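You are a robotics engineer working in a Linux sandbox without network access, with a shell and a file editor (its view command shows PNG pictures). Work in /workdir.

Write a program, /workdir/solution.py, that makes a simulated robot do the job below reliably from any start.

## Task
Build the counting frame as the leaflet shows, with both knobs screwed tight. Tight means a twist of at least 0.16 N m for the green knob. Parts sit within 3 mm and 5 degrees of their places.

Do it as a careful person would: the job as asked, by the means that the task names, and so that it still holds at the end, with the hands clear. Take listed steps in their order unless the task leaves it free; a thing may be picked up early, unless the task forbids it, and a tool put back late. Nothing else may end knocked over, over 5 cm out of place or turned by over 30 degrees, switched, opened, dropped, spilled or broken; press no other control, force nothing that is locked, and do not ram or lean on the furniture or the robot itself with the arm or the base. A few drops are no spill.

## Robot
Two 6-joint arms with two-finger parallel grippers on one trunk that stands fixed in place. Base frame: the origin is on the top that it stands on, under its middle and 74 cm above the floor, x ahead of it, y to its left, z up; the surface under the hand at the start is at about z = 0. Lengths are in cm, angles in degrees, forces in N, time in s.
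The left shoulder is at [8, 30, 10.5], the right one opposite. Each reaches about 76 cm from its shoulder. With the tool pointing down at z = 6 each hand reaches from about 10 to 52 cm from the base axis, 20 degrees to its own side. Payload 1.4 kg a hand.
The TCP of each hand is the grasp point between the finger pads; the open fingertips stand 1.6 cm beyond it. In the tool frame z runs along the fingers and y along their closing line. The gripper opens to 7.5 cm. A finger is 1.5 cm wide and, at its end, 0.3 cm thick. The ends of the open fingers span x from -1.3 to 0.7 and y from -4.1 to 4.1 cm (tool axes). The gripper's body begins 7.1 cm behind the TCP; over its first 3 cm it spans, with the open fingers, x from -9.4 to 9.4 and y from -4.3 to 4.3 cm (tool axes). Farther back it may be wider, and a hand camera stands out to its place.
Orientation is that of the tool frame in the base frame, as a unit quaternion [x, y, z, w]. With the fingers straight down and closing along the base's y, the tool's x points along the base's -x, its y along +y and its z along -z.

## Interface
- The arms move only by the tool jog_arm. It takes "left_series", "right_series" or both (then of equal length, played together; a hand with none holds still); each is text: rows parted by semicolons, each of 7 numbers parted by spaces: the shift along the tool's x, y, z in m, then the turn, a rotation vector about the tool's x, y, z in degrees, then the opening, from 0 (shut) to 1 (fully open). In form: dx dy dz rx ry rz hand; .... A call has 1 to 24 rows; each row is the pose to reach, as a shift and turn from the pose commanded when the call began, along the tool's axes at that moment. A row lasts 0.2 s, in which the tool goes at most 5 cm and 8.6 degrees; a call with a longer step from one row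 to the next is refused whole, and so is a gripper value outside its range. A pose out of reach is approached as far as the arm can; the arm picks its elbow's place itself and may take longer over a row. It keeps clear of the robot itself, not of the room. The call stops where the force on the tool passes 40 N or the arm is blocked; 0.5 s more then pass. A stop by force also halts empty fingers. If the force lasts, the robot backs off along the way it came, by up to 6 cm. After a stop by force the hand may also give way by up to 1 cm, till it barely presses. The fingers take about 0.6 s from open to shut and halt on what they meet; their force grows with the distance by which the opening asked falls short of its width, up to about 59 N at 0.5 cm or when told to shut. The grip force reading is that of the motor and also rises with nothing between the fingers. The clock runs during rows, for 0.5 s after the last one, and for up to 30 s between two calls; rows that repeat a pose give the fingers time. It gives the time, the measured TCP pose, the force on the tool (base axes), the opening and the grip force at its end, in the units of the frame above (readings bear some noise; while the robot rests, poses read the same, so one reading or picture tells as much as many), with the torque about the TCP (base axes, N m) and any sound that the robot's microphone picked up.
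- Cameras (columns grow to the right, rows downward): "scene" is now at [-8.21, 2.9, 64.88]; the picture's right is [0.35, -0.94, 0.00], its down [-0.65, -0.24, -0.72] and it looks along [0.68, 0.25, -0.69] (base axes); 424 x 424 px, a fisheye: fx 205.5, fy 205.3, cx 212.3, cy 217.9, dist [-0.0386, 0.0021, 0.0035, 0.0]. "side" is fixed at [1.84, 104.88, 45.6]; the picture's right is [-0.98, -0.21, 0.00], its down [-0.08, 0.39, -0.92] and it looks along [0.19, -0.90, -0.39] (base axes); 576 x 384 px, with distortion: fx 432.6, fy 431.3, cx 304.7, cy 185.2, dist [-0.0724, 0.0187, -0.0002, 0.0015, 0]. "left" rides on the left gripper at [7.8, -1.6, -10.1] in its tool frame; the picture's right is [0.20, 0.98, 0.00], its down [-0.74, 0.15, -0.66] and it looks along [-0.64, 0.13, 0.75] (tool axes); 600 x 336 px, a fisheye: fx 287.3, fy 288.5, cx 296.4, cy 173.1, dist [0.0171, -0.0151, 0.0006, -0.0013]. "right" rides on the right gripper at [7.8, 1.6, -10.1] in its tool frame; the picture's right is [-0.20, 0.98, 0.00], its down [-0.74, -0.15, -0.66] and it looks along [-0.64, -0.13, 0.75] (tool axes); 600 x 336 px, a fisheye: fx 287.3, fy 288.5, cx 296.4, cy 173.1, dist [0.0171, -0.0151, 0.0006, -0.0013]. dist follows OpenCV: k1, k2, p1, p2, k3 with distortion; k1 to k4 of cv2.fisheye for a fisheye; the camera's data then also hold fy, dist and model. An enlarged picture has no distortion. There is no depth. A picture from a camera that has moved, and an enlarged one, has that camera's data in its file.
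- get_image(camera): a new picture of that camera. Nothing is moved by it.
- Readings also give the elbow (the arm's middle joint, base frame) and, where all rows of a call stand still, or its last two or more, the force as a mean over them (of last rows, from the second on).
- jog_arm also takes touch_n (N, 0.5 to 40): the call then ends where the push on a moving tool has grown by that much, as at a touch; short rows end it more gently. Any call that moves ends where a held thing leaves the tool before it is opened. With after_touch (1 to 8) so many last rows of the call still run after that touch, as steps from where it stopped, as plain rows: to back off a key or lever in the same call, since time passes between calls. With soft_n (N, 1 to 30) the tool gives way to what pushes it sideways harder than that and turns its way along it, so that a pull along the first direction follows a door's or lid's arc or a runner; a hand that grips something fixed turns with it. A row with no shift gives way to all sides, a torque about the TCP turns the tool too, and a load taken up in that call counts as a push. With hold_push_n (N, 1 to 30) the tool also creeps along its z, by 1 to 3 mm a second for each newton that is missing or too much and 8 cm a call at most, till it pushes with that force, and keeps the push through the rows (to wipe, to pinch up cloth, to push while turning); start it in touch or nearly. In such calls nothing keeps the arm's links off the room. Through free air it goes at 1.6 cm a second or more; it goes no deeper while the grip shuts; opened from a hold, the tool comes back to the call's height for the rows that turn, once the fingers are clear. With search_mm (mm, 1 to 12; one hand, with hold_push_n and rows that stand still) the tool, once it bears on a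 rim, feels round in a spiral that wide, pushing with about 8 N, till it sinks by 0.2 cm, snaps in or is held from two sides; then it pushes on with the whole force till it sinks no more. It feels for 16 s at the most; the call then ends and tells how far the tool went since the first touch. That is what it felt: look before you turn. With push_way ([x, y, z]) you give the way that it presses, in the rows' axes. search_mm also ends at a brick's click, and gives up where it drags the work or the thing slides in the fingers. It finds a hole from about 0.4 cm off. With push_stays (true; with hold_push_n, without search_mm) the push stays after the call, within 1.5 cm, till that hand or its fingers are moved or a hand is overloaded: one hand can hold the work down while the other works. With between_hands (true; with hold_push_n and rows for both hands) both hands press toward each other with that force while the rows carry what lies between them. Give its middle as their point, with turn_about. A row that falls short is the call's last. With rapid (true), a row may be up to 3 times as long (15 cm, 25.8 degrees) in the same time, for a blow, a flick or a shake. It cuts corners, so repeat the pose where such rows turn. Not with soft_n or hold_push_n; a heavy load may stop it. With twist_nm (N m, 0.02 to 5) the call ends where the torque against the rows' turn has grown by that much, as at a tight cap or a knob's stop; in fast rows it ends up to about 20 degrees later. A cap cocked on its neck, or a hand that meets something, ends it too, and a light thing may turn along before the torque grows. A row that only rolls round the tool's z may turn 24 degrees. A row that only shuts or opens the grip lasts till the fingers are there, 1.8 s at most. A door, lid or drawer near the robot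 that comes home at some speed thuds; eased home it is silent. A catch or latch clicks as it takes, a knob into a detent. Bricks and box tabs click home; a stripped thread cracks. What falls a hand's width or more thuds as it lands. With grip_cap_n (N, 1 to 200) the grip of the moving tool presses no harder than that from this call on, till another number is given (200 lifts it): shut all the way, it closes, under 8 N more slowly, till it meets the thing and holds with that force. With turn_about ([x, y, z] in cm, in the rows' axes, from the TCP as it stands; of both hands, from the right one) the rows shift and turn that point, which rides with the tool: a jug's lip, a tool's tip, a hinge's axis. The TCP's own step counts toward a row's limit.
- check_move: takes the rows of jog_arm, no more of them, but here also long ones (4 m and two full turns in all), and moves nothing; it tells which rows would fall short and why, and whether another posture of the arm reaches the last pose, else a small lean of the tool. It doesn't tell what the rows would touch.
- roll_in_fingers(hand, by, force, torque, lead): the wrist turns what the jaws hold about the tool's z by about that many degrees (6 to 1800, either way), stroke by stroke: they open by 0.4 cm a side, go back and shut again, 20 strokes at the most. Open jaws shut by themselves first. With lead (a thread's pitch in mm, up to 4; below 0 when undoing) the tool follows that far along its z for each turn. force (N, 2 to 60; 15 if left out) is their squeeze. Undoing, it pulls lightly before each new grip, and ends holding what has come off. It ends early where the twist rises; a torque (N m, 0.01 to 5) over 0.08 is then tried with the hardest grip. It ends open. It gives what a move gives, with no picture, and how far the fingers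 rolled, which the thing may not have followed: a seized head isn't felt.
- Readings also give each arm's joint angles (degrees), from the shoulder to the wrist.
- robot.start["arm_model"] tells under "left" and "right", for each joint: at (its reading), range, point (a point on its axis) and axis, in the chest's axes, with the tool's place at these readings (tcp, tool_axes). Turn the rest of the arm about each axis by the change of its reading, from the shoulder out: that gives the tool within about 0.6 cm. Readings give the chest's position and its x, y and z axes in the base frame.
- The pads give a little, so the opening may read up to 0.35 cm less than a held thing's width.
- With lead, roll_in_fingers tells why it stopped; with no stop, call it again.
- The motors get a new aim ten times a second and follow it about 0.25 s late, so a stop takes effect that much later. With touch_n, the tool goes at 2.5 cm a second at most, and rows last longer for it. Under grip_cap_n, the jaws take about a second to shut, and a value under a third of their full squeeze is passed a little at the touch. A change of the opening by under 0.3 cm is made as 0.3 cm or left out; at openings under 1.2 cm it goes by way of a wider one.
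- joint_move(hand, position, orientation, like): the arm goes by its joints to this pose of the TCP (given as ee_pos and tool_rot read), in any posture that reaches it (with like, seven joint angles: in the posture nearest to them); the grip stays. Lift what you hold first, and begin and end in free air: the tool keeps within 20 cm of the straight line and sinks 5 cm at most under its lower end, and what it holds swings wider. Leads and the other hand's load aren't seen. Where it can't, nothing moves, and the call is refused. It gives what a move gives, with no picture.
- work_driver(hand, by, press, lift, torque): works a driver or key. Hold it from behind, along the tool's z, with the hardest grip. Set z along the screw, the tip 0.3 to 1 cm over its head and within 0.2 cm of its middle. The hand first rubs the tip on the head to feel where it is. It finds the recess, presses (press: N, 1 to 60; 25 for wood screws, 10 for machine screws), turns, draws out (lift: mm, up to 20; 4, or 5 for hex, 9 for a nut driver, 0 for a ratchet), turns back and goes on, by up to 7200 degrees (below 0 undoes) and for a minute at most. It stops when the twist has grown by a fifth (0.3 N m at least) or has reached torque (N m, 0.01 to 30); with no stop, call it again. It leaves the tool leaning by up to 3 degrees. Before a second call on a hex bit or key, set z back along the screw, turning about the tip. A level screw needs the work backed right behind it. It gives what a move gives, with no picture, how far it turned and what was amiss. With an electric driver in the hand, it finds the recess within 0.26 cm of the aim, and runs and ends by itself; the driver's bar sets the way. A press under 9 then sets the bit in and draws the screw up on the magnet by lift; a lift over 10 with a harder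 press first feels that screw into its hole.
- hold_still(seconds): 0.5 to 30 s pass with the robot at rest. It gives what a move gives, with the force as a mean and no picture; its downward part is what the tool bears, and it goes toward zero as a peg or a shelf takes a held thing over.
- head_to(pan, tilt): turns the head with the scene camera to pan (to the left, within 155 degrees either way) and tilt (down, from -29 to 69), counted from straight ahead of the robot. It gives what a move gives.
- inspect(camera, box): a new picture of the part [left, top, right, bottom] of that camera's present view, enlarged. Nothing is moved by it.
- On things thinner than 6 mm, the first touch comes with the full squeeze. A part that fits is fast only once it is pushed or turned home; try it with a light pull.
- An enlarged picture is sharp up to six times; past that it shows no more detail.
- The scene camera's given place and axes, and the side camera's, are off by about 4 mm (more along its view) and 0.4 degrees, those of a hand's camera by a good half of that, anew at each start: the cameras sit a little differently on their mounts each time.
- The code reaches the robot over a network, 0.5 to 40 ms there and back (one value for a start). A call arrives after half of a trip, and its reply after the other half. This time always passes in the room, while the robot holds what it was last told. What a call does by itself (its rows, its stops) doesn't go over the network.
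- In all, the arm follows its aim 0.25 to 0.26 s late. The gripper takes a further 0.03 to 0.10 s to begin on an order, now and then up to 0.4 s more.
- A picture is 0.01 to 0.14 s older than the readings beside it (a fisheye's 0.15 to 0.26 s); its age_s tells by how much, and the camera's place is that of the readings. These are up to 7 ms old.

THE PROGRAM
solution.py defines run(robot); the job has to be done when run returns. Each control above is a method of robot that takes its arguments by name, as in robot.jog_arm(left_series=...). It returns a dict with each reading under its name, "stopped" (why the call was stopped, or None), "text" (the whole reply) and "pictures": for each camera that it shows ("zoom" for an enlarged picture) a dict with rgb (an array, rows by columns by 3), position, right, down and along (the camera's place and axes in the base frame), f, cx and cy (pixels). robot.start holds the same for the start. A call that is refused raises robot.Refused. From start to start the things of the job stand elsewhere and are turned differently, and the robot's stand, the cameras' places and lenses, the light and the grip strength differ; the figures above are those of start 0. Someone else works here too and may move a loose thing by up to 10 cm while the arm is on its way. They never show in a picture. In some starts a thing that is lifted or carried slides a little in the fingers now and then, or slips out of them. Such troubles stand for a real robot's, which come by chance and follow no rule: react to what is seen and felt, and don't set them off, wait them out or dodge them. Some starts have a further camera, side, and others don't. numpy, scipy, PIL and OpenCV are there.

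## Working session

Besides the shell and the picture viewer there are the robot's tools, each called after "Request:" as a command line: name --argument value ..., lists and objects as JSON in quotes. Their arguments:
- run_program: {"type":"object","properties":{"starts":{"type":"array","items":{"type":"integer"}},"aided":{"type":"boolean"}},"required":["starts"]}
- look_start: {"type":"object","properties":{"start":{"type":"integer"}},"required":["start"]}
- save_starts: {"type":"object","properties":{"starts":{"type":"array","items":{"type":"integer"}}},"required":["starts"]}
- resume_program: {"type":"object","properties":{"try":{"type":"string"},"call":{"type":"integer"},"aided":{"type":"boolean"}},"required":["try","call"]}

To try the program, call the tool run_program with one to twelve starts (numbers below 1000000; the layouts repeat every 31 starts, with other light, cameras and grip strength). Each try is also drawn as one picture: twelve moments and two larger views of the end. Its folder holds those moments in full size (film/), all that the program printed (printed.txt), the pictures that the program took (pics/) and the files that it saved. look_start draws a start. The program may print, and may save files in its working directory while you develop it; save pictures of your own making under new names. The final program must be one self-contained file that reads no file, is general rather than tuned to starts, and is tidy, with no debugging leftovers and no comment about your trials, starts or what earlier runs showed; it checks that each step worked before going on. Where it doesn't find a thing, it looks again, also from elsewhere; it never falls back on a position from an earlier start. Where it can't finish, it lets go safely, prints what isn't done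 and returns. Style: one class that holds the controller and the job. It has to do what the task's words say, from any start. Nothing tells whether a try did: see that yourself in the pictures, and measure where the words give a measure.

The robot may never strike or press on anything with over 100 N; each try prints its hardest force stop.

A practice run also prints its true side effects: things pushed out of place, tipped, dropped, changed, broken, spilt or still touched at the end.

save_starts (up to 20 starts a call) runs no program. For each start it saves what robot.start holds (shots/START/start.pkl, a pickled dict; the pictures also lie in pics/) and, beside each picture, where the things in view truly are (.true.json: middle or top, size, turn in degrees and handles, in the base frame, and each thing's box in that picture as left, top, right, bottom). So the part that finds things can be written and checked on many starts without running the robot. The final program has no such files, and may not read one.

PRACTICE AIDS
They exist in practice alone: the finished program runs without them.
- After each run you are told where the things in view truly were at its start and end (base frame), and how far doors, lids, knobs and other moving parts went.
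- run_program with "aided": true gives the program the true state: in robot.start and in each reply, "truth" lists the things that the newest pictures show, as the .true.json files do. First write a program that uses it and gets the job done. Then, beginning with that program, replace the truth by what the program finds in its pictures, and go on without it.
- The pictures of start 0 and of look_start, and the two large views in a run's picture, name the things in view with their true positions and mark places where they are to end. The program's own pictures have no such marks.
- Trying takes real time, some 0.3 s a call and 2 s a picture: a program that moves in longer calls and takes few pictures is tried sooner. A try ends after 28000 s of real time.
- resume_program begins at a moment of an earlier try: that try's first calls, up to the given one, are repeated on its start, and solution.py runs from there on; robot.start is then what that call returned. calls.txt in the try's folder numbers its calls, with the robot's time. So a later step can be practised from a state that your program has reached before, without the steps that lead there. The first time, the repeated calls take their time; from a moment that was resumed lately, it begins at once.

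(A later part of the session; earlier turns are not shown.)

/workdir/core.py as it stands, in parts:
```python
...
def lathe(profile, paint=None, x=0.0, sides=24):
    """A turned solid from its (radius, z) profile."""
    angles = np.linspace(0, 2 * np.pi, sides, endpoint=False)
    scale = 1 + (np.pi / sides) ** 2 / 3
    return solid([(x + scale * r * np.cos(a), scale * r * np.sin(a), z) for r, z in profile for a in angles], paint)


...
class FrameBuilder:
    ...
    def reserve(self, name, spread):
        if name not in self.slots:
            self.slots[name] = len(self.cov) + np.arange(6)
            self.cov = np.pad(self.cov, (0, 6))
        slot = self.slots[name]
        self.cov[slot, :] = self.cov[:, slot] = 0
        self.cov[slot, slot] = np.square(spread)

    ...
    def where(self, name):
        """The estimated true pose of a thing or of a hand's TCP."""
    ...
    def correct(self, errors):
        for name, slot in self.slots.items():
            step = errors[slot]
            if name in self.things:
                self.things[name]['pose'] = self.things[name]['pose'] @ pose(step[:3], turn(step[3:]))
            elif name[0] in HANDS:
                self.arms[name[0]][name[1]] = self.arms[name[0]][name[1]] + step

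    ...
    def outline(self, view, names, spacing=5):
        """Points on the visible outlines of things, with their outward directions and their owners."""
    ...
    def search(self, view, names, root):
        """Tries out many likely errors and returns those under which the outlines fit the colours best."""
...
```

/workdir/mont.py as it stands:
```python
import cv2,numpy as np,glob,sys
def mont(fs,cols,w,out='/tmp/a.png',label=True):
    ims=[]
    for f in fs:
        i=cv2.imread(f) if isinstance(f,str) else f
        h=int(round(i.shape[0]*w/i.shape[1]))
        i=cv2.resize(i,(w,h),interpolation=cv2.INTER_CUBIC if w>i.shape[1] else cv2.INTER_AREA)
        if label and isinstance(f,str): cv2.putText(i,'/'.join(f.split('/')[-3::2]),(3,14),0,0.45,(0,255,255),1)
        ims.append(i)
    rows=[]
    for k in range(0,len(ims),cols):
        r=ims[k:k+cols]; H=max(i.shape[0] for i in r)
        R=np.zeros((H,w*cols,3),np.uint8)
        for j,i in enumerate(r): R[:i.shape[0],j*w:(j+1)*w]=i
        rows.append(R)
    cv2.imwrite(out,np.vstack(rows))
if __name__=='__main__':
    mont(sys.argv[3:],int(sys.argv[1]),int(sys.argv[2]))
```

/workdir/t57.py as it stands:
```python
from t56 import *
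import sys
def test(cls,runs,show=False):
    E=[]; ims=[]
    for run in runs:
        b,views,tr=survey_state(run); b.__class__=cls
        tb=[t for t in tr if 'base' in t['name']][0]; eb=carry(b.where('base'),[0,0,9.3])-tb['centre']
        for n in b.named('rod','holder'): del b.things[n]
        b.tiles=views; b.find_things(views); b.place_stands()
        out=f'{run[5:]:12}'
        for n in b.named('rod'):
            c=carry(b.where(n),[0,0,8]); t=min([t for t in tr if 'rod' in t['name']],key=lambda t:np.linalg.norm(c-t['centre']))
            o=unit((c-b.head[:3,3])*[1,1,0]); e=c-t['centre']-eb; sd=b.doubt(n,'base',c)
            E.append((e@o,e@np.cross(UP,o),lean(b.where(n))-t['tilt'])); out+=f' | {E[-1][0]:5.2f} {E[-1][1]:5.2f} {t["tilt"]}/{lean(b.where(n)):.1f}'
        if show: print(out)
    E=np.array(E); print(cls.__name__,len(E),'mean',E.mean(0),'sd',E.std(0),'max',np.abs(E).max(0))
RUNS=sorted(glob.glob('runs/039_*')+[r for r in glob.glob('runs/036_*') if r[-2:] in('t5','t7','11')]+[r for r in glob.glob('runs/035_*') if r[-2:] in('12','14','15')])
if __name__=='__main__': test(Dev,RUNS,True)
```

View /tmp/a.png

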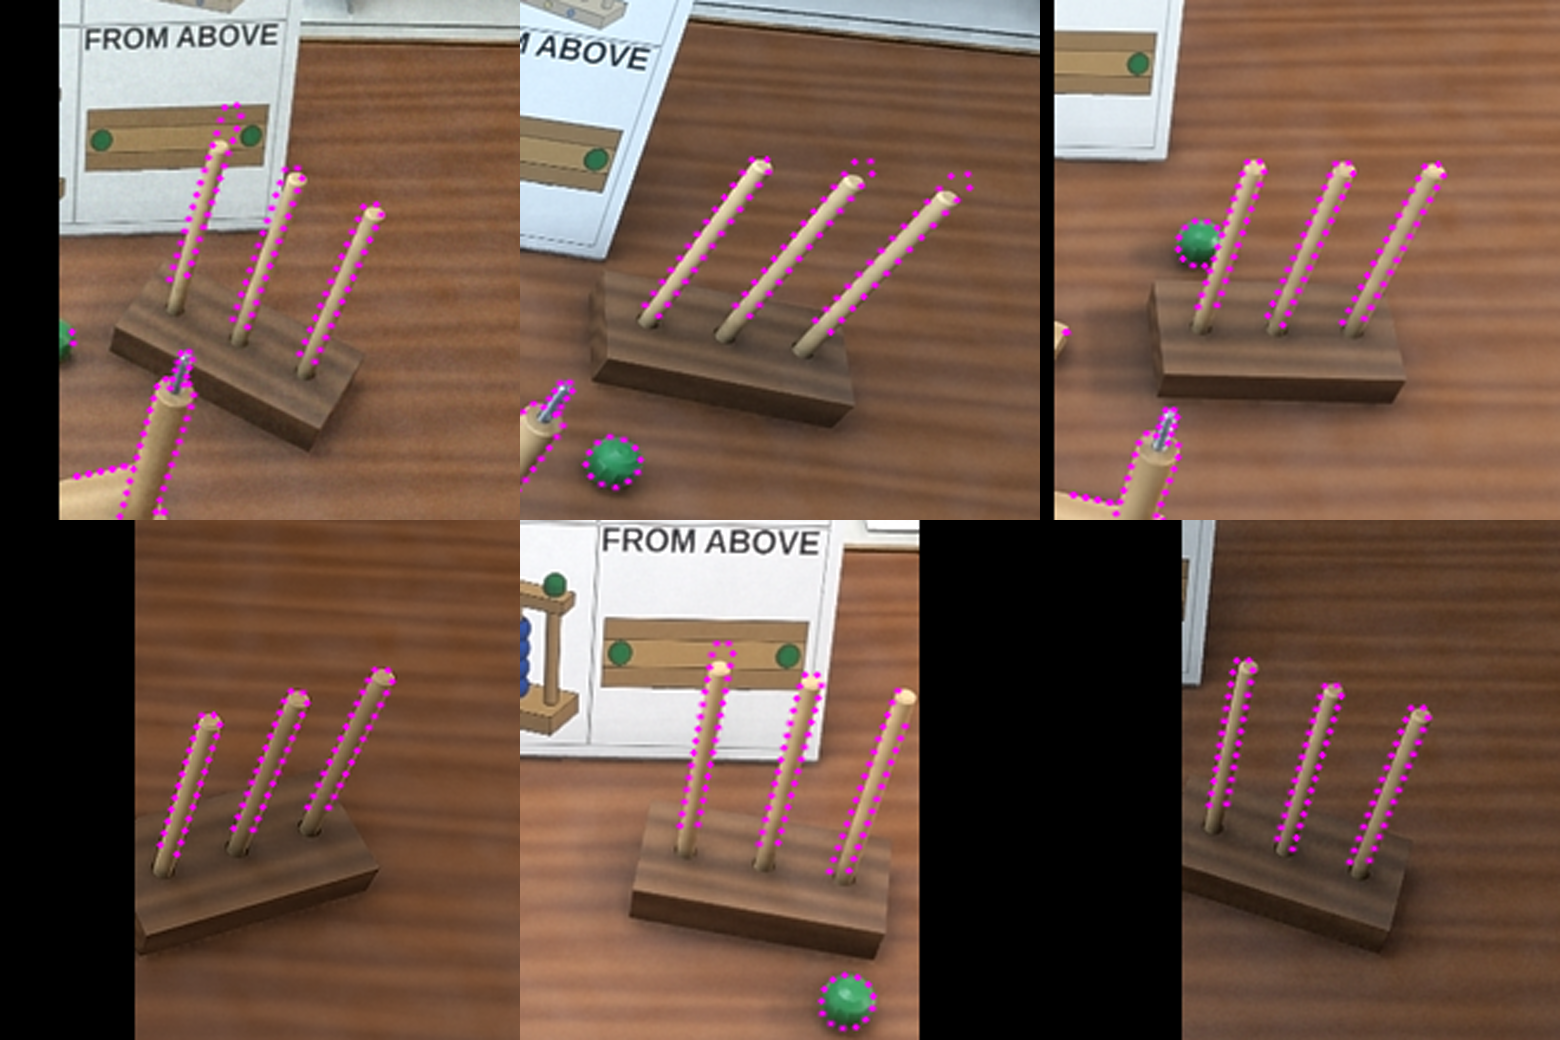

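```bash
cd /workdir; cat > t58.py <<'E'
from t57 import *
Z=HOLDER_TOP-HOLDER_FLOOR+0.1
BODY=lathe([(0.5, Z), (0.5, ROD_LENGTH - 0.15), (0.35, ROD_LENGTH)], 'wood')
TOP=lathe([(0.45, ROD_LENGTH-0.1),(0.45, ROD_LENGTH-0.08)],'wood')
FOOT=lathe([(0.5, Z-0.02),(0.5, Z)],'wood')
def mk(name,ST,srch,lean=2):
    class C(Dev):
        def placed_solids(s):
            fr={n:s.where(n) for n in s.things}
            return [(n,fr[n],p) for n,t in s.things.items() for p in (ST if t['kind']=='rod' and t['parent'] is None else SHAPES[t['kind']])]
        def find_one(s,chart,kind):
            r=super().find_one(chart,kind)
            if r and kind=='rod':
                sp=np.array([1,1,0,lean,lean,0]); s.reserve(r[0],sp)
                if srch:
                    root=np.eye(len(s.cov))[:,s.slots[r[0]]]*sp
                    v=max(s.tiles,key=lambda v:len(s.outline(v,r)['points']))
                    s.correct(s.search(v,r,root[:,:srch]))
            return r
    C.__name__=name; return C
if __name__=='__main__':
  for c in (mk('clip',[BODY],0),mk('clip+ends',[BODY,TOP,FOOT],0),mk('clip+srch2',[BODY],2),mk('clip+ends+srch2',[BODY,TOP,FOOT],2),mk('clip+ends+srch5',[BODY,TOP,FOOT],5)): test(c,RUNS)
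E
time python3 t58.py
```

```text
clip 53 mean [0.09 0.1  0.65] sd [0.17 0.13 0.87] max [0.58 0.33 2.91]
clip+ends 53 mean [0.03 0.11 0.92] sd [0.18 0.13 0.84] max [0.84 0.34 2.89]
clip+srch2 53 mean [0.13 0.1  0.59] sd [0.13 0.12 0.99] max [0.41 0.32 2.67]
clip+ends+srch2 53 mean [0.02 0.11 0.97] sd [0.19 0.13 0.98] max [0.96 0.33 3.95]
clip+ends+srch5 53 mean [0.05 0.11 0.92] sd [0.14 0.12 0.79] max [0.45 0.35 2.73]
real	2m21.453s
user	3m56.067s
sys	0m1.525s
```

```bash
cd /workdir; sed -n 1,110p runs/039_start18/log.txt | cut -c1-230
```

```text
  [1] see left f287 
  [2] glide [-0.05 -0.18  0.14] rot [-0.2 -0.2 -0.4] F [-0.9, 0.3, -3.9]
  [3] glide [ 0.08  0.01 -0.11] rot [-0.1  0.1 -0.3] F [1.0, 4.9, 2.7]
  [4] see right f287 
  [5] glide [0.11 0.   0.23] rot [-0.1 -0.2 -0. ] F [-0.5, -0.2, -3.5]
  [6] glide [0.02 0.14 0.27] rot [ 0.3 -0.4  0. ] F [-1.4, 0.5, -3.5]
  [7] glide [ 0.05 -0.09 -0.06] rot [-0.4  0.3 -0.2] F [-3.4, -3.5, -6.7]
  [9] travel left  [-140.   16.   61.   80.   90.    0.] 2.7
  [11] travel right  [-140.   15.   62.   80.   90.   -1.] 2.9
  [22] see scene f715 base:0.77/347 [-0.39  0.42  0.  ]
  [22] see scene f715 base:0.77/341 [-0.01  0.01  0.  ] rod 1:0.03/26
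  [22] shows scene rod 1 [ 0.03 26.  ]
  [22] see scene f206 base:0.46/132 [-0.03 -0.33  0.  ]
  [22] see scene f387 
  [22] see scene f457 base:0.75/232 [-0.    0.08 -0.  ]
  [22] see scene f385 
  [22] see scene f526 
  [22] see scene f593 base:0.81/256 [ 0.    0.02 -0.  ]
  [22] see scene f515 
SURVEY wanting []
     base: true [23.1, 3.3, 9.3] yaw 11.0 tilt 0 | est-true [ 0.08 -0.18 -0.  ] lean 0.0
     rail: true [42.2, 4.8, 0.9] yaw 93.0 tilt 0 | est-true [ 0.11 -0.34 -0.05] lean 0.0
     rod 1: true [30.5, -17.8, 8.5] yaw -67.0 tilt 0 | est-true [ 0.65 -0.58 -0.05] lean 3.8
     rod 2: true [27.0, -9.5, 8.5] yaw -67.0 tilt 0 | est-true [ 0.55 -0.44 -0.1 ] lean 3.2
     rod 3: true [28.8, -13.7, 8.5] yaw -67.0 tilt 0 | est-true [ 0.52 -0.43 -0.03] lean 3.3
     red 1: true [21.7, 40.2, 1.8] yaw -98.0 tilt 0 | est-true [0.21 0.02 0.  ] lean 0.0
     red 2: true [28.9, 45.7, 1.8] yaw -98.0 tilt 0 | est-true [ 0.26 -0.01  0.  ] lean 0.0
     yellow 1: true [34.4, 38.5, 1.8] yaw -98.0 tilt 0 | est-true [ 0.25 -0.07  0.  ] lean 0.0
     yellow 2: true [23.4, 52.9, 1.8] yaw -98.0 tilt 0 | est-true [0.29 0.03 0.  ] lean 0.0
     yellow 3: true [29.7, 52.1, 1.8] yaw -98.0 tilt 0 | est-true [ 0.36 -0.05  0.  ] lean 0.0
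     blue 1: true [28.0, 39.4, 1.8] yaw -98.0 tilt 0 | est-true [ 0.27 -0.09  0.  ] lean 0.0
     blue 2: true [35.2, 44.9, 1.8] yaw -98.0 tilt 0 | est-true [ 0.31 -0.12  0.  ] lean 0.0
     blue 3: true [22.5, 46.6, 1.8] yaw -98.0 tilt 0 | est-true [ 0.3  -0.01  0.  ] lean 0.0
     blue 4: true [36.1, 51.2, 1.8] yaw -98.0 tilt 0 | est-true [ 0.31 -0.05  0.  ] lean 0.0
     knob 1: true [29.8, 26.9, 1.2] yaw -77.0 tilt 0 | est-true [ 0.14 -0.23  0.  ] lean 0.0
     knob 2: true [26.1, 18.7, 1.2] yaw -106.0 tilt 0 | est-true [ 0.09 -0.13  0.  ] lean 0.0
== shift_base() real 34: call 22 t=25.3
  done base: true [23.1, 3.3, 9.3] yaw 11.0 tilt 0 | est-true [ 0.08 -0.18 -0.  ] lean 0.0
== fit_rod('rod', -5.0, 0.7) real 38: call 22 t=25.3
APPROACH left rod 3 [ 28.66 -13.45  15.13] tilt 29
  [25] travel left [ 0.03 -0.36  0.16] rot [-0.7 -0.1  0.6] [64. 32. 50. 69. 94.  3.] 5.7
  [26] confirm left ('rod 3',) 0.40/34 | 0.03/23 [-0.04 -0.07 -0.01] 
  [27] glide [-0.23 -0.11  0.25] rot [-0.3 -0.  -0.2] F [2.7, -4.8, 2.7]
  [28] confirm left ('rod 3',) 0.50/65 | 0.58/61 [-0.94  1.15 -0.1 ] MOVED rod 3
  [32] confirm scene ('rod 3',) 0.94/36 + 0.49/66 | 0.93/37 + 0.50/66 | 0.93/39 + 0.49/66 [ 0.01  0.3  -0.01] 
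  [33] glide [-0.12  0.05 -0.01] rot [-0.1  0.1 -0.1] F [-4.6, 9.7, -4.3]
  [34] nod short 0.06 F [-5.4, 9.5, -6.6] rod 3: true [28.8, -13.7, 8.5] yaw -67.0 tilt 0 | est-true [ 0.55 -0.24 -0.05] lean 2.8
  [34] at rod 3: true [28.8, -13.7, 8.5] yaw -67.0 tilt 0 | est-true [ 0.55 -0.24 -0.05] lean 2.8
  [35] see left f287 rod 3:0.45/73 [0.02 0.02 0.  ]
  [37] glide [ 0.11  0.07 -0.1 ] rot [ 0.2 -0.2  0.3] F [-4.5, 9.1, 0.2]
  [38] glide [ 0.67 -0.93  0.05] rot [-2.  -1.3 -0. ] F [-2.3, 2.8, -2.2]
  [40] confirm left ('rod 3',) 0.19/54 | 0.38/64 [ 0.13 -0.33 -0.72] MOVED rod 3
  [41] confirm scene ('rod 3',) 0.91/60 + 0.20/63 | 0.91/61 + 0.26/62 | 0.90/63 + 0.40/62 [-0.54  0.15 -0.83] 
  [41] taken: width 0.88 grip [ 5.68 -0.26 14.02] rod 3: true [29.5, -15.0, 11.8] yaw -67.0 tilt 1 | est-true [ 0.66 -0.28 -0.73] lean 1.5
  [43] travel left [-0.31 -0.18  0.3 ] rot [-1.  -0.2 -0.6] [ 66. -11.  95.  66.  82.  -8.] 5.9
  [44] confirm left ('rod 3', 'base') 0.28/62 0.73/216 | 0.40/63 0.73/216 | 0.28/62 0.74/216 [-0.56 -0.13  0.57] [ 0.16 -0.09  0.  ] MOVED rod 3
  [48] confirm scene ('rod 3', 'base') 0.21/42 0.80/298 + 0.27/64 0.74/215 | 0.22/40 0.80/294 + 0.28/60 0.71/216 | 0.52/66 0.74/229 + 0.46/58 0.70/222 | 0.20/42 0.80/298 + 0.27/64 0.74/215 | 0.20/42 0.80/298 + 0.27/64 0.74/215 [ 0
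  [51] settle x2 0.21 -> 0.02
  [52] see left f287 base:0.68/285 [ 0.02 -0.03  0.  ] rod 2:0.22/22 rod 3:0.40/58 [-0.01 -0.02  0.09]
  [53] see left f1311 base:0.69/264 [ 0. -0. -0.] rod 3:0.16/157 [ 0.01  0.01 -0.04]
  [54] see scene f1201 base:0.74/377 [ 0. -0.  0.] rod 3:0.03/49 [ 0.   -0.01  0.  ]
  [55] settle x1 0.12 -> 0.06
  [56] see left f287 base:0.69/284 [ 0.01 -0.02  0.  ] rod 3:0.38/58 [ 0.02 -0.02  0.02]
  [57] see left f1311 base:0.69/261 [ 0. -0.  0.] rod 3:0.21/157 [ 0.01  0.01 -0.02]
  [58] see scene f1186 base:0.73/372 [ 0. -0.  0.] rod 3:0.01/49 [ 0.   -0.01  0.  ]
  [58] poised rod 3: true [17.4, 4.5, 11.7] yaw -87.0 tilt 6 | est-true [ 1.11 -2.08 -0.03] lean 1.6 | base  est-true [ 0.38  0.02 -0.  ] lean 0.0
  [59] nod short 0.46 F [-2.1, 3.9, 1.6] rod 3: true [17.5, 4.3, 10.7] yaw -88.0 tilt 9 | est-true [ 1.22 -2.28 -0.29] lean 0.4
  [60] glide [ 0.45 -1.45  1.59] rot [-5.4 -1.6 -0.3] F [1.2, -4.2, 9.4]
  [61] see left f287 base:0.72/268 [ 0.01 -0.01  0.  ] rod 3:0.40/53 [ 0.05 -0.17  0.09]
  [62] glide [-0.    0.07  0.02] rot [ 0.2  0.1 -0.2] F [-2.1, 3.8, -4.3]
  [63] confirm left ('rod 3', 'base') 0.39/58 0.75/231 | 0.42/62 0.74/232 | 0.40/57 0.75/231 [0.04 0.04 0.02] [ 0.03 -0.05  0.  ] 
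  [68] settle x4 0.12 -> 0.07
  [69] see left f287 base:0.71/282 [ 0.02 -0.03  0.  ] rod 3:0.32/58 [-0.14 -0.06 -0.01]
  [70] see left f1309 base:0.67/262 [ 0.01 -0.   -0.  ] rod 3:0.01/156 [-0.01  0.    0.  ]
  [71] see scene f1183 base:0.69/370 [-0.03  0.05  0.  ] rod 3:0.02/50 [-0.02  0.04 -0.01]
  [75] settle x4 0.27 -> 0.09
  [76] see left f287 base:0.69/279 [ 0.   -0.01  0.  ] rod 3:0.29/58 [ 0.01 -0.04  0.01]
  [77] see left f1322 base:0.65/270 [ 0. -0. -0.] rod 3:0.02/156 [-0.01  0.01  0.  ]
  [78] see scene f1186 base:0.68/377 [-0.01 -0.01  0.  ] rod 3:0.01/46 [-0.01 -0.01 -0.  ]
  [82] settle x4 0.12 -> 0.02
  [83] see left f287 base:0.69/285 [ 0.   -0.01  0.  ] rod 3:0.31/58 [-0.07 -0.04  0.02]
  [84] see left f1310 base:0.67/263 [ 0. -0. -0.] rod 3:0.03/156 [-0.01  0.01  0.  ]
  [85] see scene f1186 base:0.69/371 [-0. -0.  0.] rod 3:0.02/49 [-0.   -0.01 -0.  ]
  [87] settle x2 0.14 -> 0.05
  [88] see left f287 base:0.70/284 [ 0.   -0.01  0.  ] rod 3:0.30/58 [-0.04 -0.03 -0.01]
  [89] see left f1322 base:0.67/263 [-0. -0. -0.] rod 3:0.04/156 [-0.01  0.    0.  ]
  [90] see scene f1201 base:0.70/377 [-0. -0. -0.] rod 3:0.01/51 [ 0.   -0.01 -0.  ]
  [90] poised rod 3: true [17.0, 6.0, 12.1] yaw -90.0 tilt 18 | est-true [ 1.54 -3.7  -0.4 ] lean 1.8 | base  est-true [ 0.42 -0.07 -0.  ] lean 0.0
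  [91] nod short 0.04 F [-1.0, 3.2, -2.6] rod 3: true [17.0, 5.9, 10.4] yaw -90.0 tilt 22 | est-true [ 1.53 -3.62 -0.7 ] lean 2.1
  [92] glide [ 0.03 -0.22  0.22] rot [-0.5 -0.2  0. ] F [2.6, -4.5, 3.9]
  [93] see left f287 base:0.69/328 [-0.01  0.01 -0.  ] rod 3:0.30/50 [ 0.04  0.07 -0.05]
NOTE tries 2
  [95] glide [-0.09  0.03  0.11] rot [ 0.1 -0.  -0.2] F [-0.5, -0.3, -3.3]
  [96] see left f287 base:0.71/283 [ 0.03 -0.02 -0.  ] rod 3:0.14/51 [ 0.04 -0.03 -0.  ]
  [96] shows left rod 3 [ 0.14 51.  ]
  [97] see scene f715 base:0.68/221 [-0.05  0.05  0.  ] rod 3:0.04/27 [-0.05  0.05  0.  ]
  [97] shows scene rod 3 [ 0.04 27.  ]
Setback: the rod 3 is not seen in its place.
  [98] glide [-0.06  0.04  0.1 ] rot [-0.2  0.1 -0.2] F [-2.9, 2.1, -5.2]
  [100] travel left  [-140.   15.   62.   78.   89.    4.] 3.9
  [108] see scene f715 base:0.74/344 [-0.03 -0.    0.  ] rod 3:0.04/27 [-0.03 -0.    0.  ]
  [108] see scene f715 base:0.74/344 [0. 0. 0.] rod 1:0.03/27
  [108] shows scene rod 1 [ 0.03 27.  ]
  [108] see scene f206 base:0.43/133 [-0.   -0.05 -0.  ]
  [108] see scene f421 
  [108] see scene f480 base:0.72/250 [0.   0.02 0.  ]
  [108] see scene f439 
  [108] see scene f490 
  [108] see scene f560 base:0.77/250 [-0.  0. -0.]
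  [108] see scene f486 
```

```bash
cd /workdir/runs/039_start18; ls ov_00[2-5]*; python3 ../../mont.py 3 600 ov_0026_left.jpg ov_0035_left.jpg ov_0040_left.jpg ov_0041_scene.jpg ov_0044_left.jpg ov_0048_scene.jpg ov_0052_left.jpg ov_0053_left.jpg ov_0054_scene.jpg
```

```text
ov_0022_scene.jpg
ov_0026_left.jpg
ov_0028_left.jpg
ov_0032_scene.jpg
ov_0035_left.jpg
ov_0040_left.jpg
ov_0041_scene.jpg
ov_0044_left.jpg
ov_0048_scene.jpg
ov_0052_left.jpg
ov_0053_left.jpg
ov_0054_scene.jpg
ov_0056_left.jpg
ov_0057_left.jpg
ov_0058_scene.jpg
```

View /tmp/a.png

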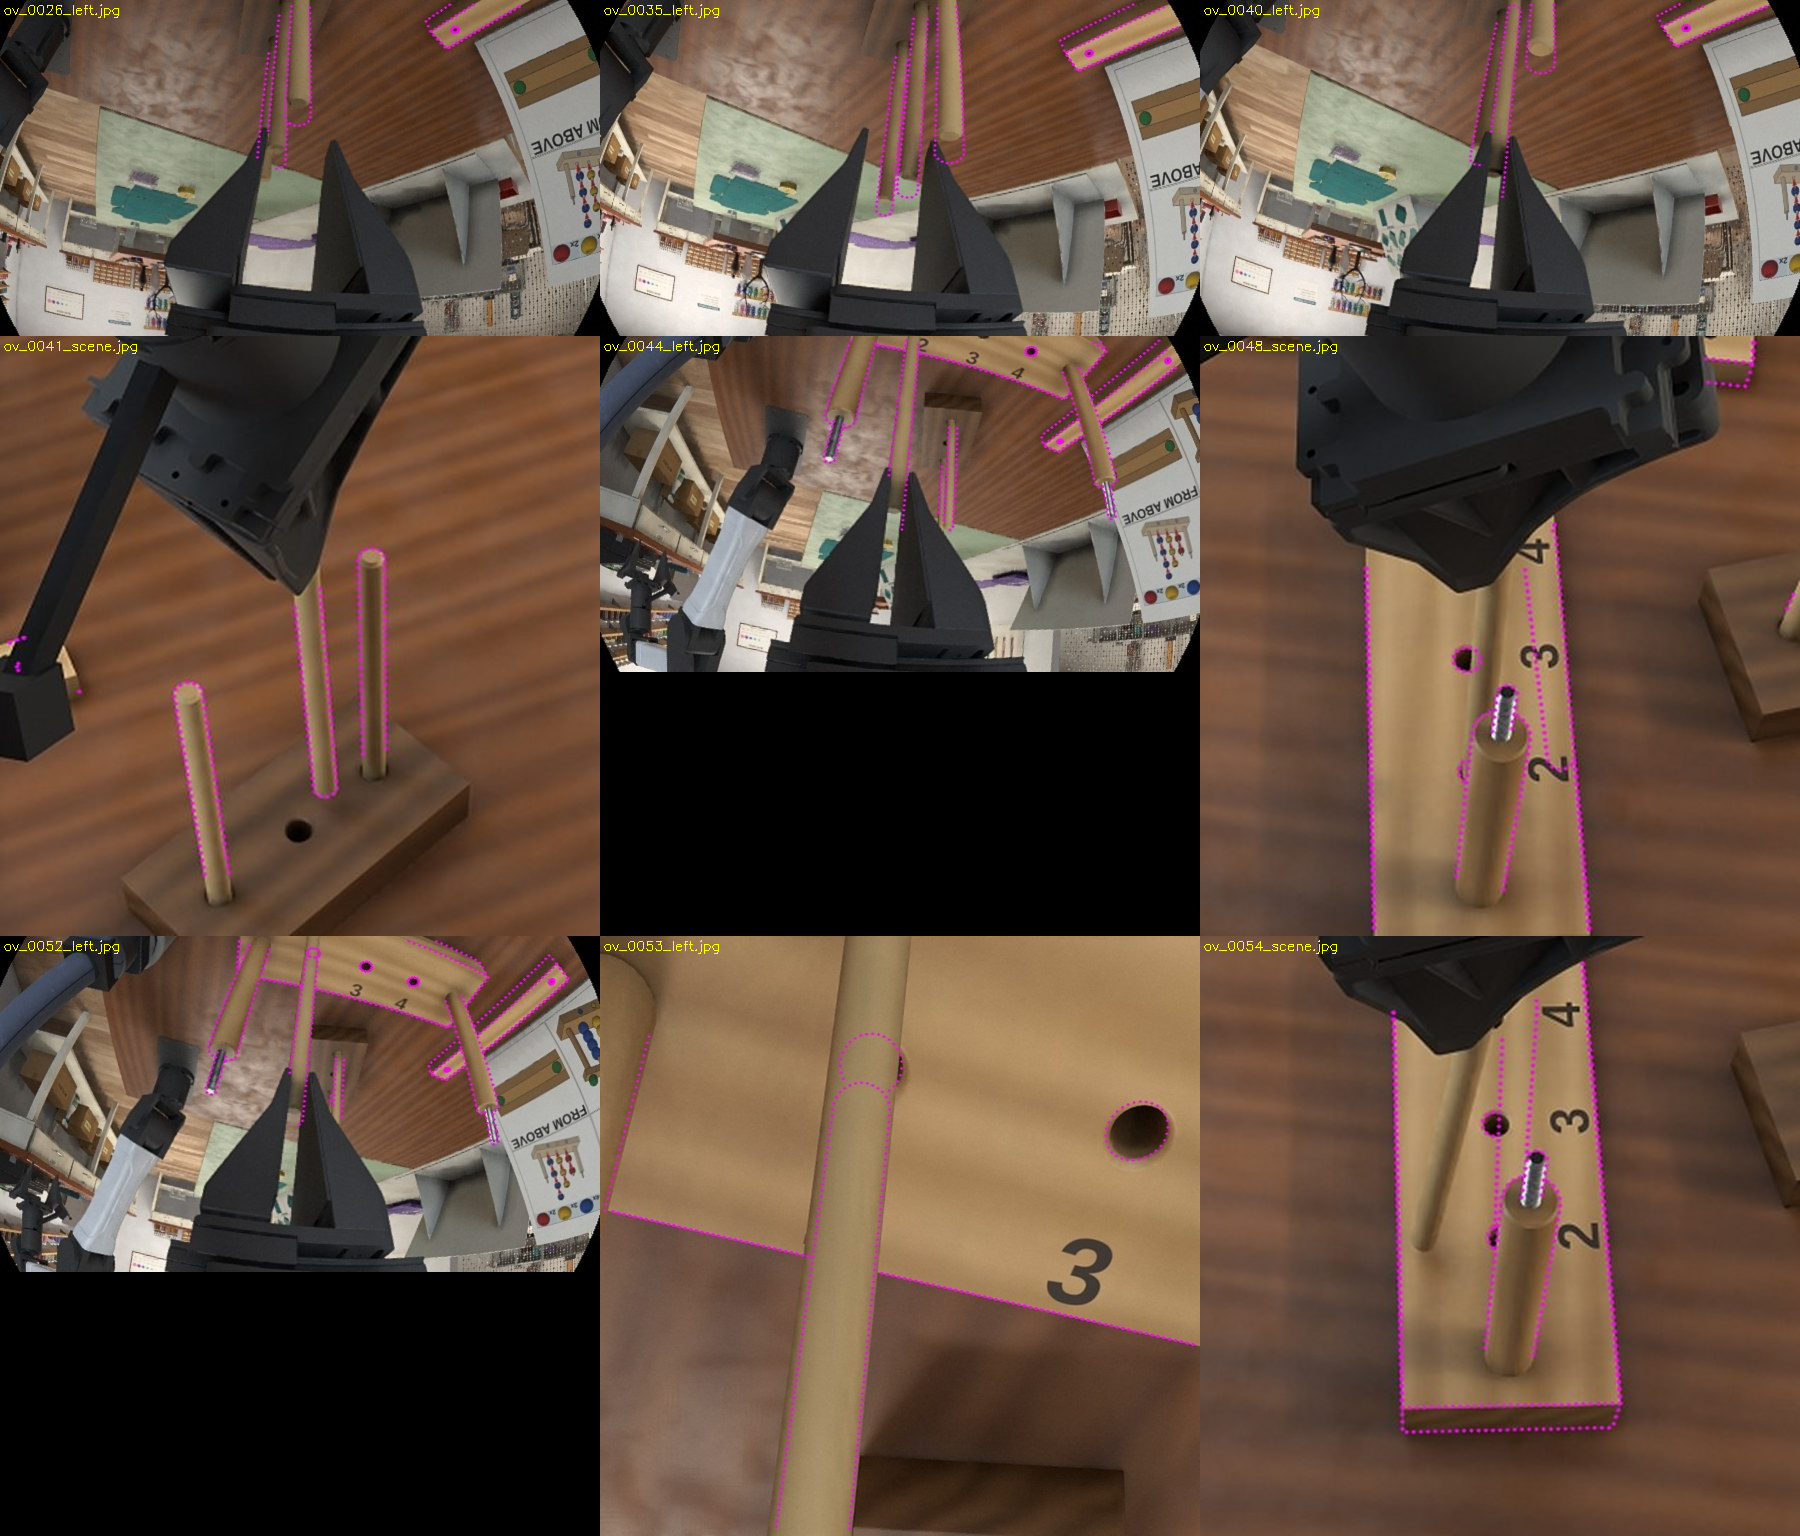

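```bash
cd /workdir; cat > t59.py <<'E'
import re,glob,sys,numpy as np
rows=[]
for run in sorted(glob.glob('runs/039_*')+glob.glob('runs/036_*')+glob.glob('runs/035_*')):
    L=open(run+'/log.txt').read().split('\n'); name=None
    for i,l in enumerate(L):
        if l.startswith('APPROACH'): name=' '.join(l.split(' [')[0].split()[2:])
        if ' see scene' in l and i>2 and re.search(r'see (left|right) f(?!287)',L[i-1]):
            v=[]
            for k in (i-2,i-1,i):
                m=re.search(re.escape(name)+r':([\d.]+)/(\d+)',L[k]); v.append((float(m[1]),int(m[2])) if m else (0,0))
            rows.append((run[5:],l.split(']')[0].strip()[1:],name,v))
bel=lambda s,c:(s*c+.4*8)/(c+8)
for kind in ('rod','red','yellow','blue','rail','knob'):
    R=[r for r in rows if r[2].startswith(kind)]
    sc=np.array([[bel(*x) for x in r[3]] for r in R]); 
    pooled=np.array([bel(sum(s*min(c,60) for s,c in r[3][1:])/max(1,sum(min(c,60) for s,c in r[3][1:])),sum(min(c,60) for s,c in r[3][1:])) for r in R])
    print(kind,len(R),'pct',np.percentile(sc,[1,5,50],axis=0).round(2).tolist(),'pooled',np.percentile(pooled,[1,5,50]).round(2))
    for j in np.argsort(pooled)[:(22 if kind=='rod' else 3)]: print('    ',R[j],pooled[j].round(2))
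E
python3 t59.py
```

```text
rod 266 pct [[0.22, 0.05, 0.07], [0.24, 0.1, 0.08], [0.51, 0.49, 0.41]] pooled [0.05 0.07 0.46]
     ('039_start18', '71', 'rod 3', [(0.32, 58), (0.01, 156), (0.02, 50)]) 0.04
     ('039_start18', '78', 'rod 3', [(0.29, 58), (0.02, 156), (0.01, 46)]) 0.04
     ('039_start18', '85', 'rod 3', [(0.31, 58), (0.03, 156), (0.02, 49)]) 0.05
     ('039_start18', '90', 'rod 3', [(0.3, 58), (0.04, 156), (0.01, 51)]) 0.05
     ('035_start13', '196', 'rod 2', [(0.19, 22), (0.01, 39), (0.02, 37)]) 0.05
     ('035_start13', '189', 'rod 2', [(0.22, 24), (0.02, 49), (0.02, 38)]) 0.05
     ('035_start13', '275', 'rod 2', [(0.18, 22), (0.02, 40), (0.02, 38)]) 0.06
     ('035_start13', '251', 'rod 2', [(0.21, 25), (0.04, 55), (0.02, 38)]) 0.06
     ('035_start13', '169', 'rod 2', [(0.29, 19), (0.03, 37), (0.02, 38)]) 0.06
     ('035_start13', '267', 'rod 2', [(0.22, 22), (0.04, 43), (0.02, 38)]) 0.06
     ('035_start13', '353', 'rod 2', [(0.09, 22), (0.06, 45), (0.0, 39)]) 0.06
     ('035_start13', '148', 'rod 2', [(0.16, 15), (0.02, 31), (0.03, 36)]) 0.07
     ('035_start13', '231', 'rod 2', [(0.16, 24), (0.05, 51), (0.02, 38)]) 0.07
     ('035_start13', '238', 'rod 2', [(0.26, 24), (0.05, 50), (0.02, 38)]) 0.07
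     ('035_start13', '259', 'rod 2', [(0.2, 22), (0.04, 43), (0.03, 39)]) 0.07
     ('035_start13', '216', 'rod 2', [(0.18, 26), (0.06, 56), (0.01, 37)]) 0.07
     ('035_start13', '224', 'rod 2', [(0.19, 24), (0.05, 51), (0.03, 38)]) 0.07
     ('035_start13', '345', 'rod 2', [(0.13, 21), (0.07, 49), (0.01, 39)]) 0.07
     ('035_start13', '361', 'rod 2', [(0.13, 19), (0.07, 36), (0.01, 39)]) 0.07
     ('039_start18', '239', 'rod 2', [(0.33, 56), (0.07, 171), (0.03, 47)]) 0.08
     ('039_start18', '243', 'rod 2', [(0.33, 55), (0.08, 172), (0.04, 49)]) 0.09
     ('035_start13', '203', 'rod 2', [(0.18, 28), (0.07, 71), (0.05, 38)]) 0.09
red 71 pct [[0.63, 0.35, 0.3], [0.64, 0.43, 0.38], [0.71, 0.6, 0.53]] pooled [0.43 0.49 0.59]
     ('039_start21', '198', 'red 2', [(0.8, 32), (0.28, 102), (0.75, 14)]) 0.37
     ('035_start14', '189', 'red 2', [(0.73, 34), (0.38, 116), (0.77, 16)]) 0.46
     ('035_start14', '218', 'red 1', [(0.76, 32), (0.39, 113), (0.78, 14)]) 0.46
yellow 109 pct [[0.2, 0.09, 0.32], [0.6, 0.44, 0.4], [0.68, 0.59, 0.52]] pooled [0.1  0.49 0.6 ]
     ('039_start23', '295', 'yellow 2', [(0.14, 30), (0.05, 96), (0.17, 4)]) 0.1
     ('039_start23', '289', 'yellow 2', [(0.14, 30), (0.06, 94), (0.11, 3)]) 0.1
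     ('039_start23', '285', 'yellow 2', [(0.19, 31), (0.07, 94), (0.06, 3)]) 0.11
blue 150 pct [[0.59, 0.42, 0.28], [0.61, 0.45, 0.33], [0.72, 0.59, 0.4]] pooled [0.42 0.45 0.58]
     ('039_start21', '454', 'blue 1', [(0.86, 31), (0.41, 105), (0.62, 2)]) 0.41
     ('035_start14', '355', 'blue 4', [(0.82, 34), (0.44, 112), (0.0, 3)]) 0.42
     ('039_start21', '461', 'blue 1', [(0.88, 31), (0.41, 107), (0.77, 3)]) 0.42
rail 45 pct [[0.47, 0.48, 0.48], [0.53, 0.54, 0.54], [0.63, 0.65, 0.66]] pooled [0.56 0.58 0.65]
     ('035_start14', '441', 'rail', [(0.58, 146), (0.54, 203), (0.58, 158)]) 0.55
     ('039_start20', '469', 'rail', [(0.48, 144), (0.48, 304), (0.69, 234)]) 0.57
     ('039_start20', '473', 'rail', [(0.47, 144), (0.48, 306), (0.7, 235)]) 0.58
knob 66 pct [[0.33, 0.23, 0.26], [0.38, 0.3, 0.29], [0.51, 0.36, 0.45]] pooled [0.28 0.31 0.39]
     ('039_start19', '515', 'knob 2', [(0.48, 29), (0.21, 76), (0.51, 9)]) 0.26
     ('039_start19', '522', 'knob 2', [(0.53, 29), (0.21, 76), (0.65, 9)]) 0.28
     ('039_start25', '574', 'knob 1', [(0.67, 30), (0.29, 76), (0.0, 4)]) 0.29
```

```bash
cd /workdir; cat >> t59.py <<'E'
print()
for r in rows:
    if r[2].startswith('rod') and r[0] not in('039_start18','035_start13'):
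        p=bel(sum(s*min(c,60) for s,c in r[3][1:])/max(1,sum(min(c,60) for s,c in r[3][1:])),sum(min(c,60) for s,c in r[3][1:]))
        if p<.33: print(r,round(p,2))
E
python3 t59.py | sed -n '/^$/,$p'; grep -n "" runs/039_start23/log.txt | sed -n '/\[27[0-9]\]/,/\[31[0-9]\]/p' | cut -c1-250 | head -50
```

```text
('036_start2', '256', 'rod 1', [(0.55, 53), (0.4, 185), (0.24, 54)]) 0.33
('036_start8', '110', 'rod 3', [(0.29, 33), (0.16, 100), (0.51, 44)]) 0.31
('039_start10', '117', 'rod 3', [(0.43, 33), (0.18, 87), (0.52, 44)]) 0.33
('039_start13', '115', 'rod 1', [(0.31, 21), (0.24, 33), (0.36, 40)]) 0.32
('039_start16', '80', 'rod 2', [(0.31, 36), (0.24, 121), (0.23, 53)]) 0.25
('039_start22', '155', 'rod 2', [(0.75, 51), (0.45, 183), (0.08, 47)]) 0.3
('039_start22', '166', 'rod 2', [(0.72, 51), (0.44, 182), (0.04, 47)]) 0.27
('039_start22', '174', 'rod 2', [(0.73, 51), (0.42, 183), (0.06, 47)]) 0.27
('039_start22', '179', 'rod 2', [(0.72, 51), (0.41, 183), (0.06, 47)]) 0.27
('039_start22', '186', 'rod 2', [(0.7, 51), (0.37, 183), (0.07, 47)]) 0.25
('039_start22', '192', 'rod 2', [(0.72, 51), (0.37, 183), (0.05, 47)]) 0.24
('039_start22', '206', 'rod 2', [(0.5, 51), (0.14, 182), (0.04, 48)]) 0.12
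('039_start22', '213', 'rod 2', [(0.44, 51), (0.24, 183), (0.05, 49)]) 0.17
('039_start22', '217', 'rod 2', [(0.43, 51), (0.21, 183), (0.03, 48)]) 0.15
314:  [270] glide [-0.01  0.03  0.02] rot [-0.1  0.2  0.1] F [0.2, -1.8, 2.3]
315:  [271] confirm left ('yellow 2',) 0.65/38 | 0.68/38 [-0. -0.  0.] 
316:  [272] glide [0.11 0.   0.11] rot [ 0.1 -0.2 -0.1] F [0.5, -2.2, 3.0]
317:  [272] at yellow 2: true [21.8, 35.5, 1.8] yaw -87.0 tilt 0 | est-true [-0.15  0.23  0.  ] lean 0.0
318:  [273] see left f287 yellow 2:0.62/42 [0. 0. 0.]
319:  [275] glide [-0.21 -0.08 -0.02] rot [-0.2  0.5 -0. ] F [0.0, -1.6, -3.6]
320:  [276] confirm left ('yellow 2',) 0.84/30 | 0.84/32 [ 0.03 -0.   -0.06] 
321:  [276] taken: width 2.96 grip [-0.19  0.02  0.98] yellow 2: true [21.5, 35.4, 5.0] yaw -86.0 tilt 1 | est-true [-0.04  0.23 -0.06] lean 0.6
322:  [278] travel left [-0.06  0.03 -0.03] rot [ 0.3  0.2 -0.1] [56. -8. 93. 74. 87. -6.] 8.6
323:  [279] confirm left ('yellow 2', 'base') 0.80/31 0.70/122 | 0.81/31 0.70/122 | 0.80/31 0.71/122 [0.08 0.11 0.05] [-0.01  0.02 -0.  ] 
324:  [282] settle x2 0.25 -> 0.03
325:  [283] see left f287 base:0.74/129 [0.01 0.01 0.  ] yellow 2:0.19/31 [-0.12 -0.06  0.02]
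326:  [284] see left f872 base:0.74/261 [-0.01 -0.02 -0.  ] yellow 2:0.07/94 [-0.01 -0.05 -0.05]
327:  [285] see scene f1199 base:0.70/212 [ 0.01  0.03 -0.  ] yellow 2:0.06/3 [0.01 0.04 0.01]
328:  [286] settle x1 0.17 -> 0.05
329:  [287] see left f287 base:0.70/127 [-0. -0. -0.] yellow 2:0.14/30 [0.05 0.05 0.04]
330:  [288] see left f873 base:0.73/259 [ 0. -0. -0.] yellow 2:0.06/94 [-0.01 -0.02 -0.04]
331:  [289] see scene f1199 base:0.69/214 [-0.  0.  0.] yellow 2:0.11/3 [-0.01  0.02  0.01]
332:  [292] settle x3 0.12 -> 0.03
333:  [293] see left f287 base:0.72/128 [-0. -0.  0.] yellow 2:0.14/30 [0.01 0.06 0.05]
334:  [294] see left f881 base:0.73/255 [ 0. -0.  0.] yellow 2:0.05/96 [-0.   -0.03 -0.05]
335:  [295] see scene f1199 base:0.70/214 [-0.  0.  0.] yellow 2:0.17/4 [-0.02  0.02  0.01]
336:  [295] poised yellow 2: true [21.0, 8.1, 18.4] yaw 156.0 tilt 1 | est-true [-0.2   0.05  0.3 ] lean 1.4 | base  est-true [-0.17  0.1  -0.  ] lean 0.0
337:  [296] nod short -0.14 F [-1.8, 2.0, -1.3] yellow 2: true [21.2, 7.7, 16.7] yaw 156.0 tilt 5 | est-true [-0.14  0.08  0.24] lean 2.7
338:  [297] glide [ 0.12 -0.12  0.07] rot [0.1 0.1 0.1] F [2.1, -3.9, 4.8]
339:  [298] see left f287 base:0.65/149 [-0. -0.  0.] yellow 2:0.16/30 [ 0.    0.01 -0.05]
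340:  [300] glide [-0.01  0.03 -0.  ] rot [0.3 0.1 0. ] F [0.3, -0.1, -2.7]
341:  [301] see left f287 base:0.69/111 [ 0.03 -0.01  0.  ] yellow 2:0.62/23 [ 0.08 -0.01  0.  ]
342:  [301] shows left yellow 2 [ 0.62 23.  ]
343:  done yellow 2: true [20.8, 8.2, 9.3] yaw 157.0 tilt 0 | est-true [-0.09 -0.01  0.  ] lean 0.0
344:== thread_bead('blue', 5.0, 4.1) real 566: call 301 t=453.0
345:APPROACH left blue 1 [28.2  23.2   2.56] tilt 20
346:  [302] travel left [0.17 0.03 0.09] rot [ 0.1 -0.2  0.4] [ 20. -20. 133.  47.  96.  16.] 2.5
347:  [303] confirm left ('blue 1',) 0.00/33 | 0.00/33 [-0.  0.  0.] 
348:  [307] confirm scene ('blue 1',) 0.00/22 + 0.00/33 | 0.00/22 + 0.00/33 | 0.00/22 + 0.00/33 [ 0.09 -0.05  0.  ] 
349:Setback: the blue 1 is not where it was.
350:  [308] glide [-0.1  -0.04 -0.07] rot [ 0.   0.6 -0.1] F [1.6, 1.3, -4.3]
351:  [310] travel left  [-141.   15.   61.   79.   89.   -4.] 3.6
```

```bash
cd /workdir; grep -n -B14 -A3 "does not get to" runs/039_start21/log.txt | cut -c1-260; grep -n -B6 "cannot reach" runs/039_start21/log.txt runs/039_start22/log.txt | cut -c1-260
```

```text
629-== tighten(9.8,) real 1461: call 696 t=1197.0
630-APPROACH right knob 1 [20.25 17.   20.  ] tilt 43
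631-  [698] travel left  [-139.   14.   62.   77.   90.    0.] 4.4
632-  [701] travel right [-0.15  0.05 -0.21] rot [ 0.1  1.2 -0.7] [75. 13. 72. 46. 87.  3.] 4.5
633-  [702] confirm right ('base',) 0.51/24 | 0.51/24 [0.   0.09 0.  ] 
634-  [703] glide [ 0.    0.02 -0.28] rot [-0.2  0.   0.2] F [1.2, 0.8, 3.0]
635-  [704] confirm right ('base',) 0.18/17 | 0.18/17 [ 0.08  0.07 -0.  ] 
636-  [705] confirm scene ('base',) 0.62/250 + 0.15/18 | 0.62/250 + 0.15/18 | 0.62/250 + 0.15/18 [ 0.01 -0.08 -0.  ] 
637-  [706] glide [-0.09  0.01  0.04] rot [0.4 0.  0.3] F [-0.7, -6.8, -3.9]
638-  [707] nod short -0.08 F [-1.7, -7.7, -4.8] knob 1: true [20.4, 17.8, 19.3] yaw 18.0 tilt 0 | est-true [ 0.05 -0.01  0.01] lean 0.0
639-  [707] at knob 1: true [20.4, 17.8, 19.3] yaw 18.0 tilt 0 | est-true [ 0.05 -0.01  0.01] lean 0.0
640-  [709] confirm right ('base',) 0.21/5 | 0.21/5 [ 0.05  0.05 -0.  ] 
641-  [710] confirm scene ('base',) 0.63/283 + 0.23/5 | 0.63/283 + 0.23/5 | 0.63/283 + 0.23/5 [ 0. -0. -0.] 
642-  [711] nod short 0.54 F [3.7, 7.9, 4.9] knob 1: true [20.4, 17.8, 19.3] yaw 18.0 tilt 0 | est-true [ 0.05 -0.01  0.01] lean 0.0
643:Setback: the right hand does not get to [20.5 17.8 19.5].
644-  [712] glide [1.49 2.63 0.83] rot [ 6.9 -3.2  0.1] F [-6.6, -8.2, -8.8]
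645-  [715] travel right  [-141.   15.   62.   74.   88.    1.] 5.6
646-  [723] see scene f879 base:0.62/283 [-0. -0. -0.] knob 1:0.75/28 [-0. -0. -0.]
--
674-  [727] confirm right ('base',) 0.51/24 | 0.51/24 [-0.01  0.06  0.  ] 
675-  [728] glide [-0.07  0.    0.12] rot [0.3 0.1 0.4] F [0.1, 0.8, 3.7]
676-  [729] confirm right ('base',) 0.22/16 | 0.22/16 [ 0.08  0.   -0.  ] 
677-  [730] confirm scene ('base',) 0.63/248 + 0.22/16 | 0.63/248 + 0.23/16 | 0.63/248 + 0.23/16 [-0.   -0.07 -0.  ] 
678-  [731] glide [-0.16 -0.08 -0.03] rot [0.1 0.  0.3] F [-0.9, -6.7, -3.0]
679-  [733] settle x2 0.18 -> 0.03
680-  [734] nod short 0.28 F [-1.2, -4.5, -1.5] knob 1: true [20.4, 17.8, 19.3] yaw 18.0 tilt 0 | est-true [ 0.04 -0.02  0.01] lean 0.0
681-  [734] at knob 1: true [20.4, 17.8, 19.3] yaw 18.0 tilt 0 | est-true [ 0.04 -0.02  0.01] lean 0.0
682-  [736] confirm right ('base',) 0.08/5 | 0.08/5 [0.05 0.05 0.  ] 
683-  [737] confirm scene ('base',) 0.63/282 + 0.07/5 | 0.63/282 + 0.07/5 | 0.63/282 + 0.07/5 [ 0.  0. -0.] 
684-  [739] swing 6 0 None [121.  25.] M [-0.03, 0.05, 0.15] F [-0.2, -10.8, -0.4] z 19.31 true [20.4, 17.8, 19.2] yaw -82.0 tilt 0 | est-true [ 0.05 -0.02  0.11] lean 0.0 true [27.4, 10.9, 9.3] yaw 135.0 tilt 0 
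685-  [743] confirm right ('base',) 0.18/5 | 0.19/5 [-0.01  0.02 -0.  ] 
686-  [744] confirm scene ('base',) 0.63/282 + 0.20/5 | 0.64/282 + 0.20/5 | 0.63/282 + 0.20/5 [-0.02 -0.01 -0.  ] 
687-  [745] nod short 0.05 F [5.2, 9.5, 6.5] knob 1: true [20.4, 17.8, 19.2] yaw -83.0 tilt 0 | est-true [ 0.04 -0.02  0.07] lean 0.0
688:Setback: the right hand does not get to [20.4 17.8 19.5].
689-  [746] glide [2.21 4.07 2.54] rot [12.1 -6.1  0.1] F [-5.2, -5.4, -5.2]
690-  [749] travel right  [-140.   15.   61.   75.   88.    1.] 6.0
691-  [757] see scene f869 base:0.63/285 [ 0.    0.01 -0.  ] knob 1:0.71/28 [ 0.    0.01 -0.  ]
runs/039_start21/log.txt-45-  [29] confirm left ('rod 1',) 0.54/66 | 0.54/66 [ 0.06 -0.03  0.  ] 
runs/039_start21/log.txt-46-  [30] glide [ 0.19  0.08 -0.  ] rot [ 0.  -0.2  0.2] F [-0.6, -0.6, 3.5]
runs/039_start21/log.txt-47-  [32] settle x2 0.21 -> 0.08
runs/039_start21/log.txt-48-  [32] at rod 1: true [38.5, -9.8, 8.5] yaw -109.0 tilt 0 | est-true [-0.23 -0.61 -0.03] lean 4.1
runs/039_start21/log.txt-49-  [33] see left f287 rod 1:0.56/75 [ 0.03 -0.02  0.  ]
runs/039_start21/log.txt-50-  [35] glide [-0.06 -0.15  0.03] rot [-0.2 -0.1 -0.2] F [-2.8, 4.2, -1.4]
runs/039_start21/log.txt:51:Setback: the left hand cannot reach [ 38.4 -10.4  18.5].
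--
runs/039_start22/log.txt-42-  [26] glide [ 0.02 -0.05 -0.14] rot [0. 0. 0.] F [-6.3, 8.7, -5.1]
runs/039_start22/log.txt-43-  [27] confirm left ('rod 3',) 0.62/80 | 0.62/81 [-0.02 -0.18 -0.01] 
runs/039_start22/log.txt-44-  [28] glide [-0.09 -0.05  0.  ] rot [ 0.  -0.   0.1] F [1.2, 1.0, 2.7]
runs/039_start22/log.txt-45-  [28] at rod 3: true [42.9, -10.0, 8.5] yaw -101.0 tilt 0 | est-true [1.73 0.49 0.05] lean 2.5
runs/039_start22/log.txt-46-  [29] see left f287 rod 3:0.66/89 [-0.02 -0.03 -0.  ]
runs/039_start22/log.txt-47-  [31] glide [0.04 0.1  0.11] rot [-0.1  0.1  0.2] F [-8.7, 8.4, -3.7]
runs/039_start22/log.txt:48:Setback: the left hand cannot reach [44.5 -8.9 16.8].
--
runs/039_start22/log.txt-219-  [219] glide [-0.06  0.22  1.98] rot [ 2.3 -1.   0.2] F [2.9, 5.6, 6.9]
runs/039_start22/log.txt-220-  [220] see right f287 base:0.63/243 [-0. -0. -0.] rod 2:0.41/51 [-0.07 -0.01  0.  ] yellow 1:0.22/13
runs/039_start22/log.txt-221-  [221] glide [0.03 0.02 0.21] rot [ 0.2 -0.1  0.1] F [-4.6, -6.9, -5.2]
runs/039_start22/log.txt-222-  [222] confirm right ('rod 2', 'base') 0.40/51 0.61/186 | 0.72/53 0.61/186 | 0.40/51 0.61/186 [-0.08 -1.51  0.09] [ 0.    0.04 -0.  ] MOVED rod 2
runs/039_start22/log.txt-223-  [223] confirm scene ('rod 2', 'base') 0.06/37 0.63/318 + 0.40/51 0.61/186 | 0.39/28 0.62/308 + 0.43/62 0.61/186 | 0.45/28 0.62/308 + 0.53/66 0.61/186 | 0.06/37 0.63/318 + 0.40/51 0.61/186 | 0.06/37 0.63/318 + 0.40/51 0.61/186 [ 0
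runs/039_start22/log.txt-224-NOTE tries 4
runs/039_start22/log.txt:225:Setback: the right hand cannot reach [25.7 15.6 16.9].
```

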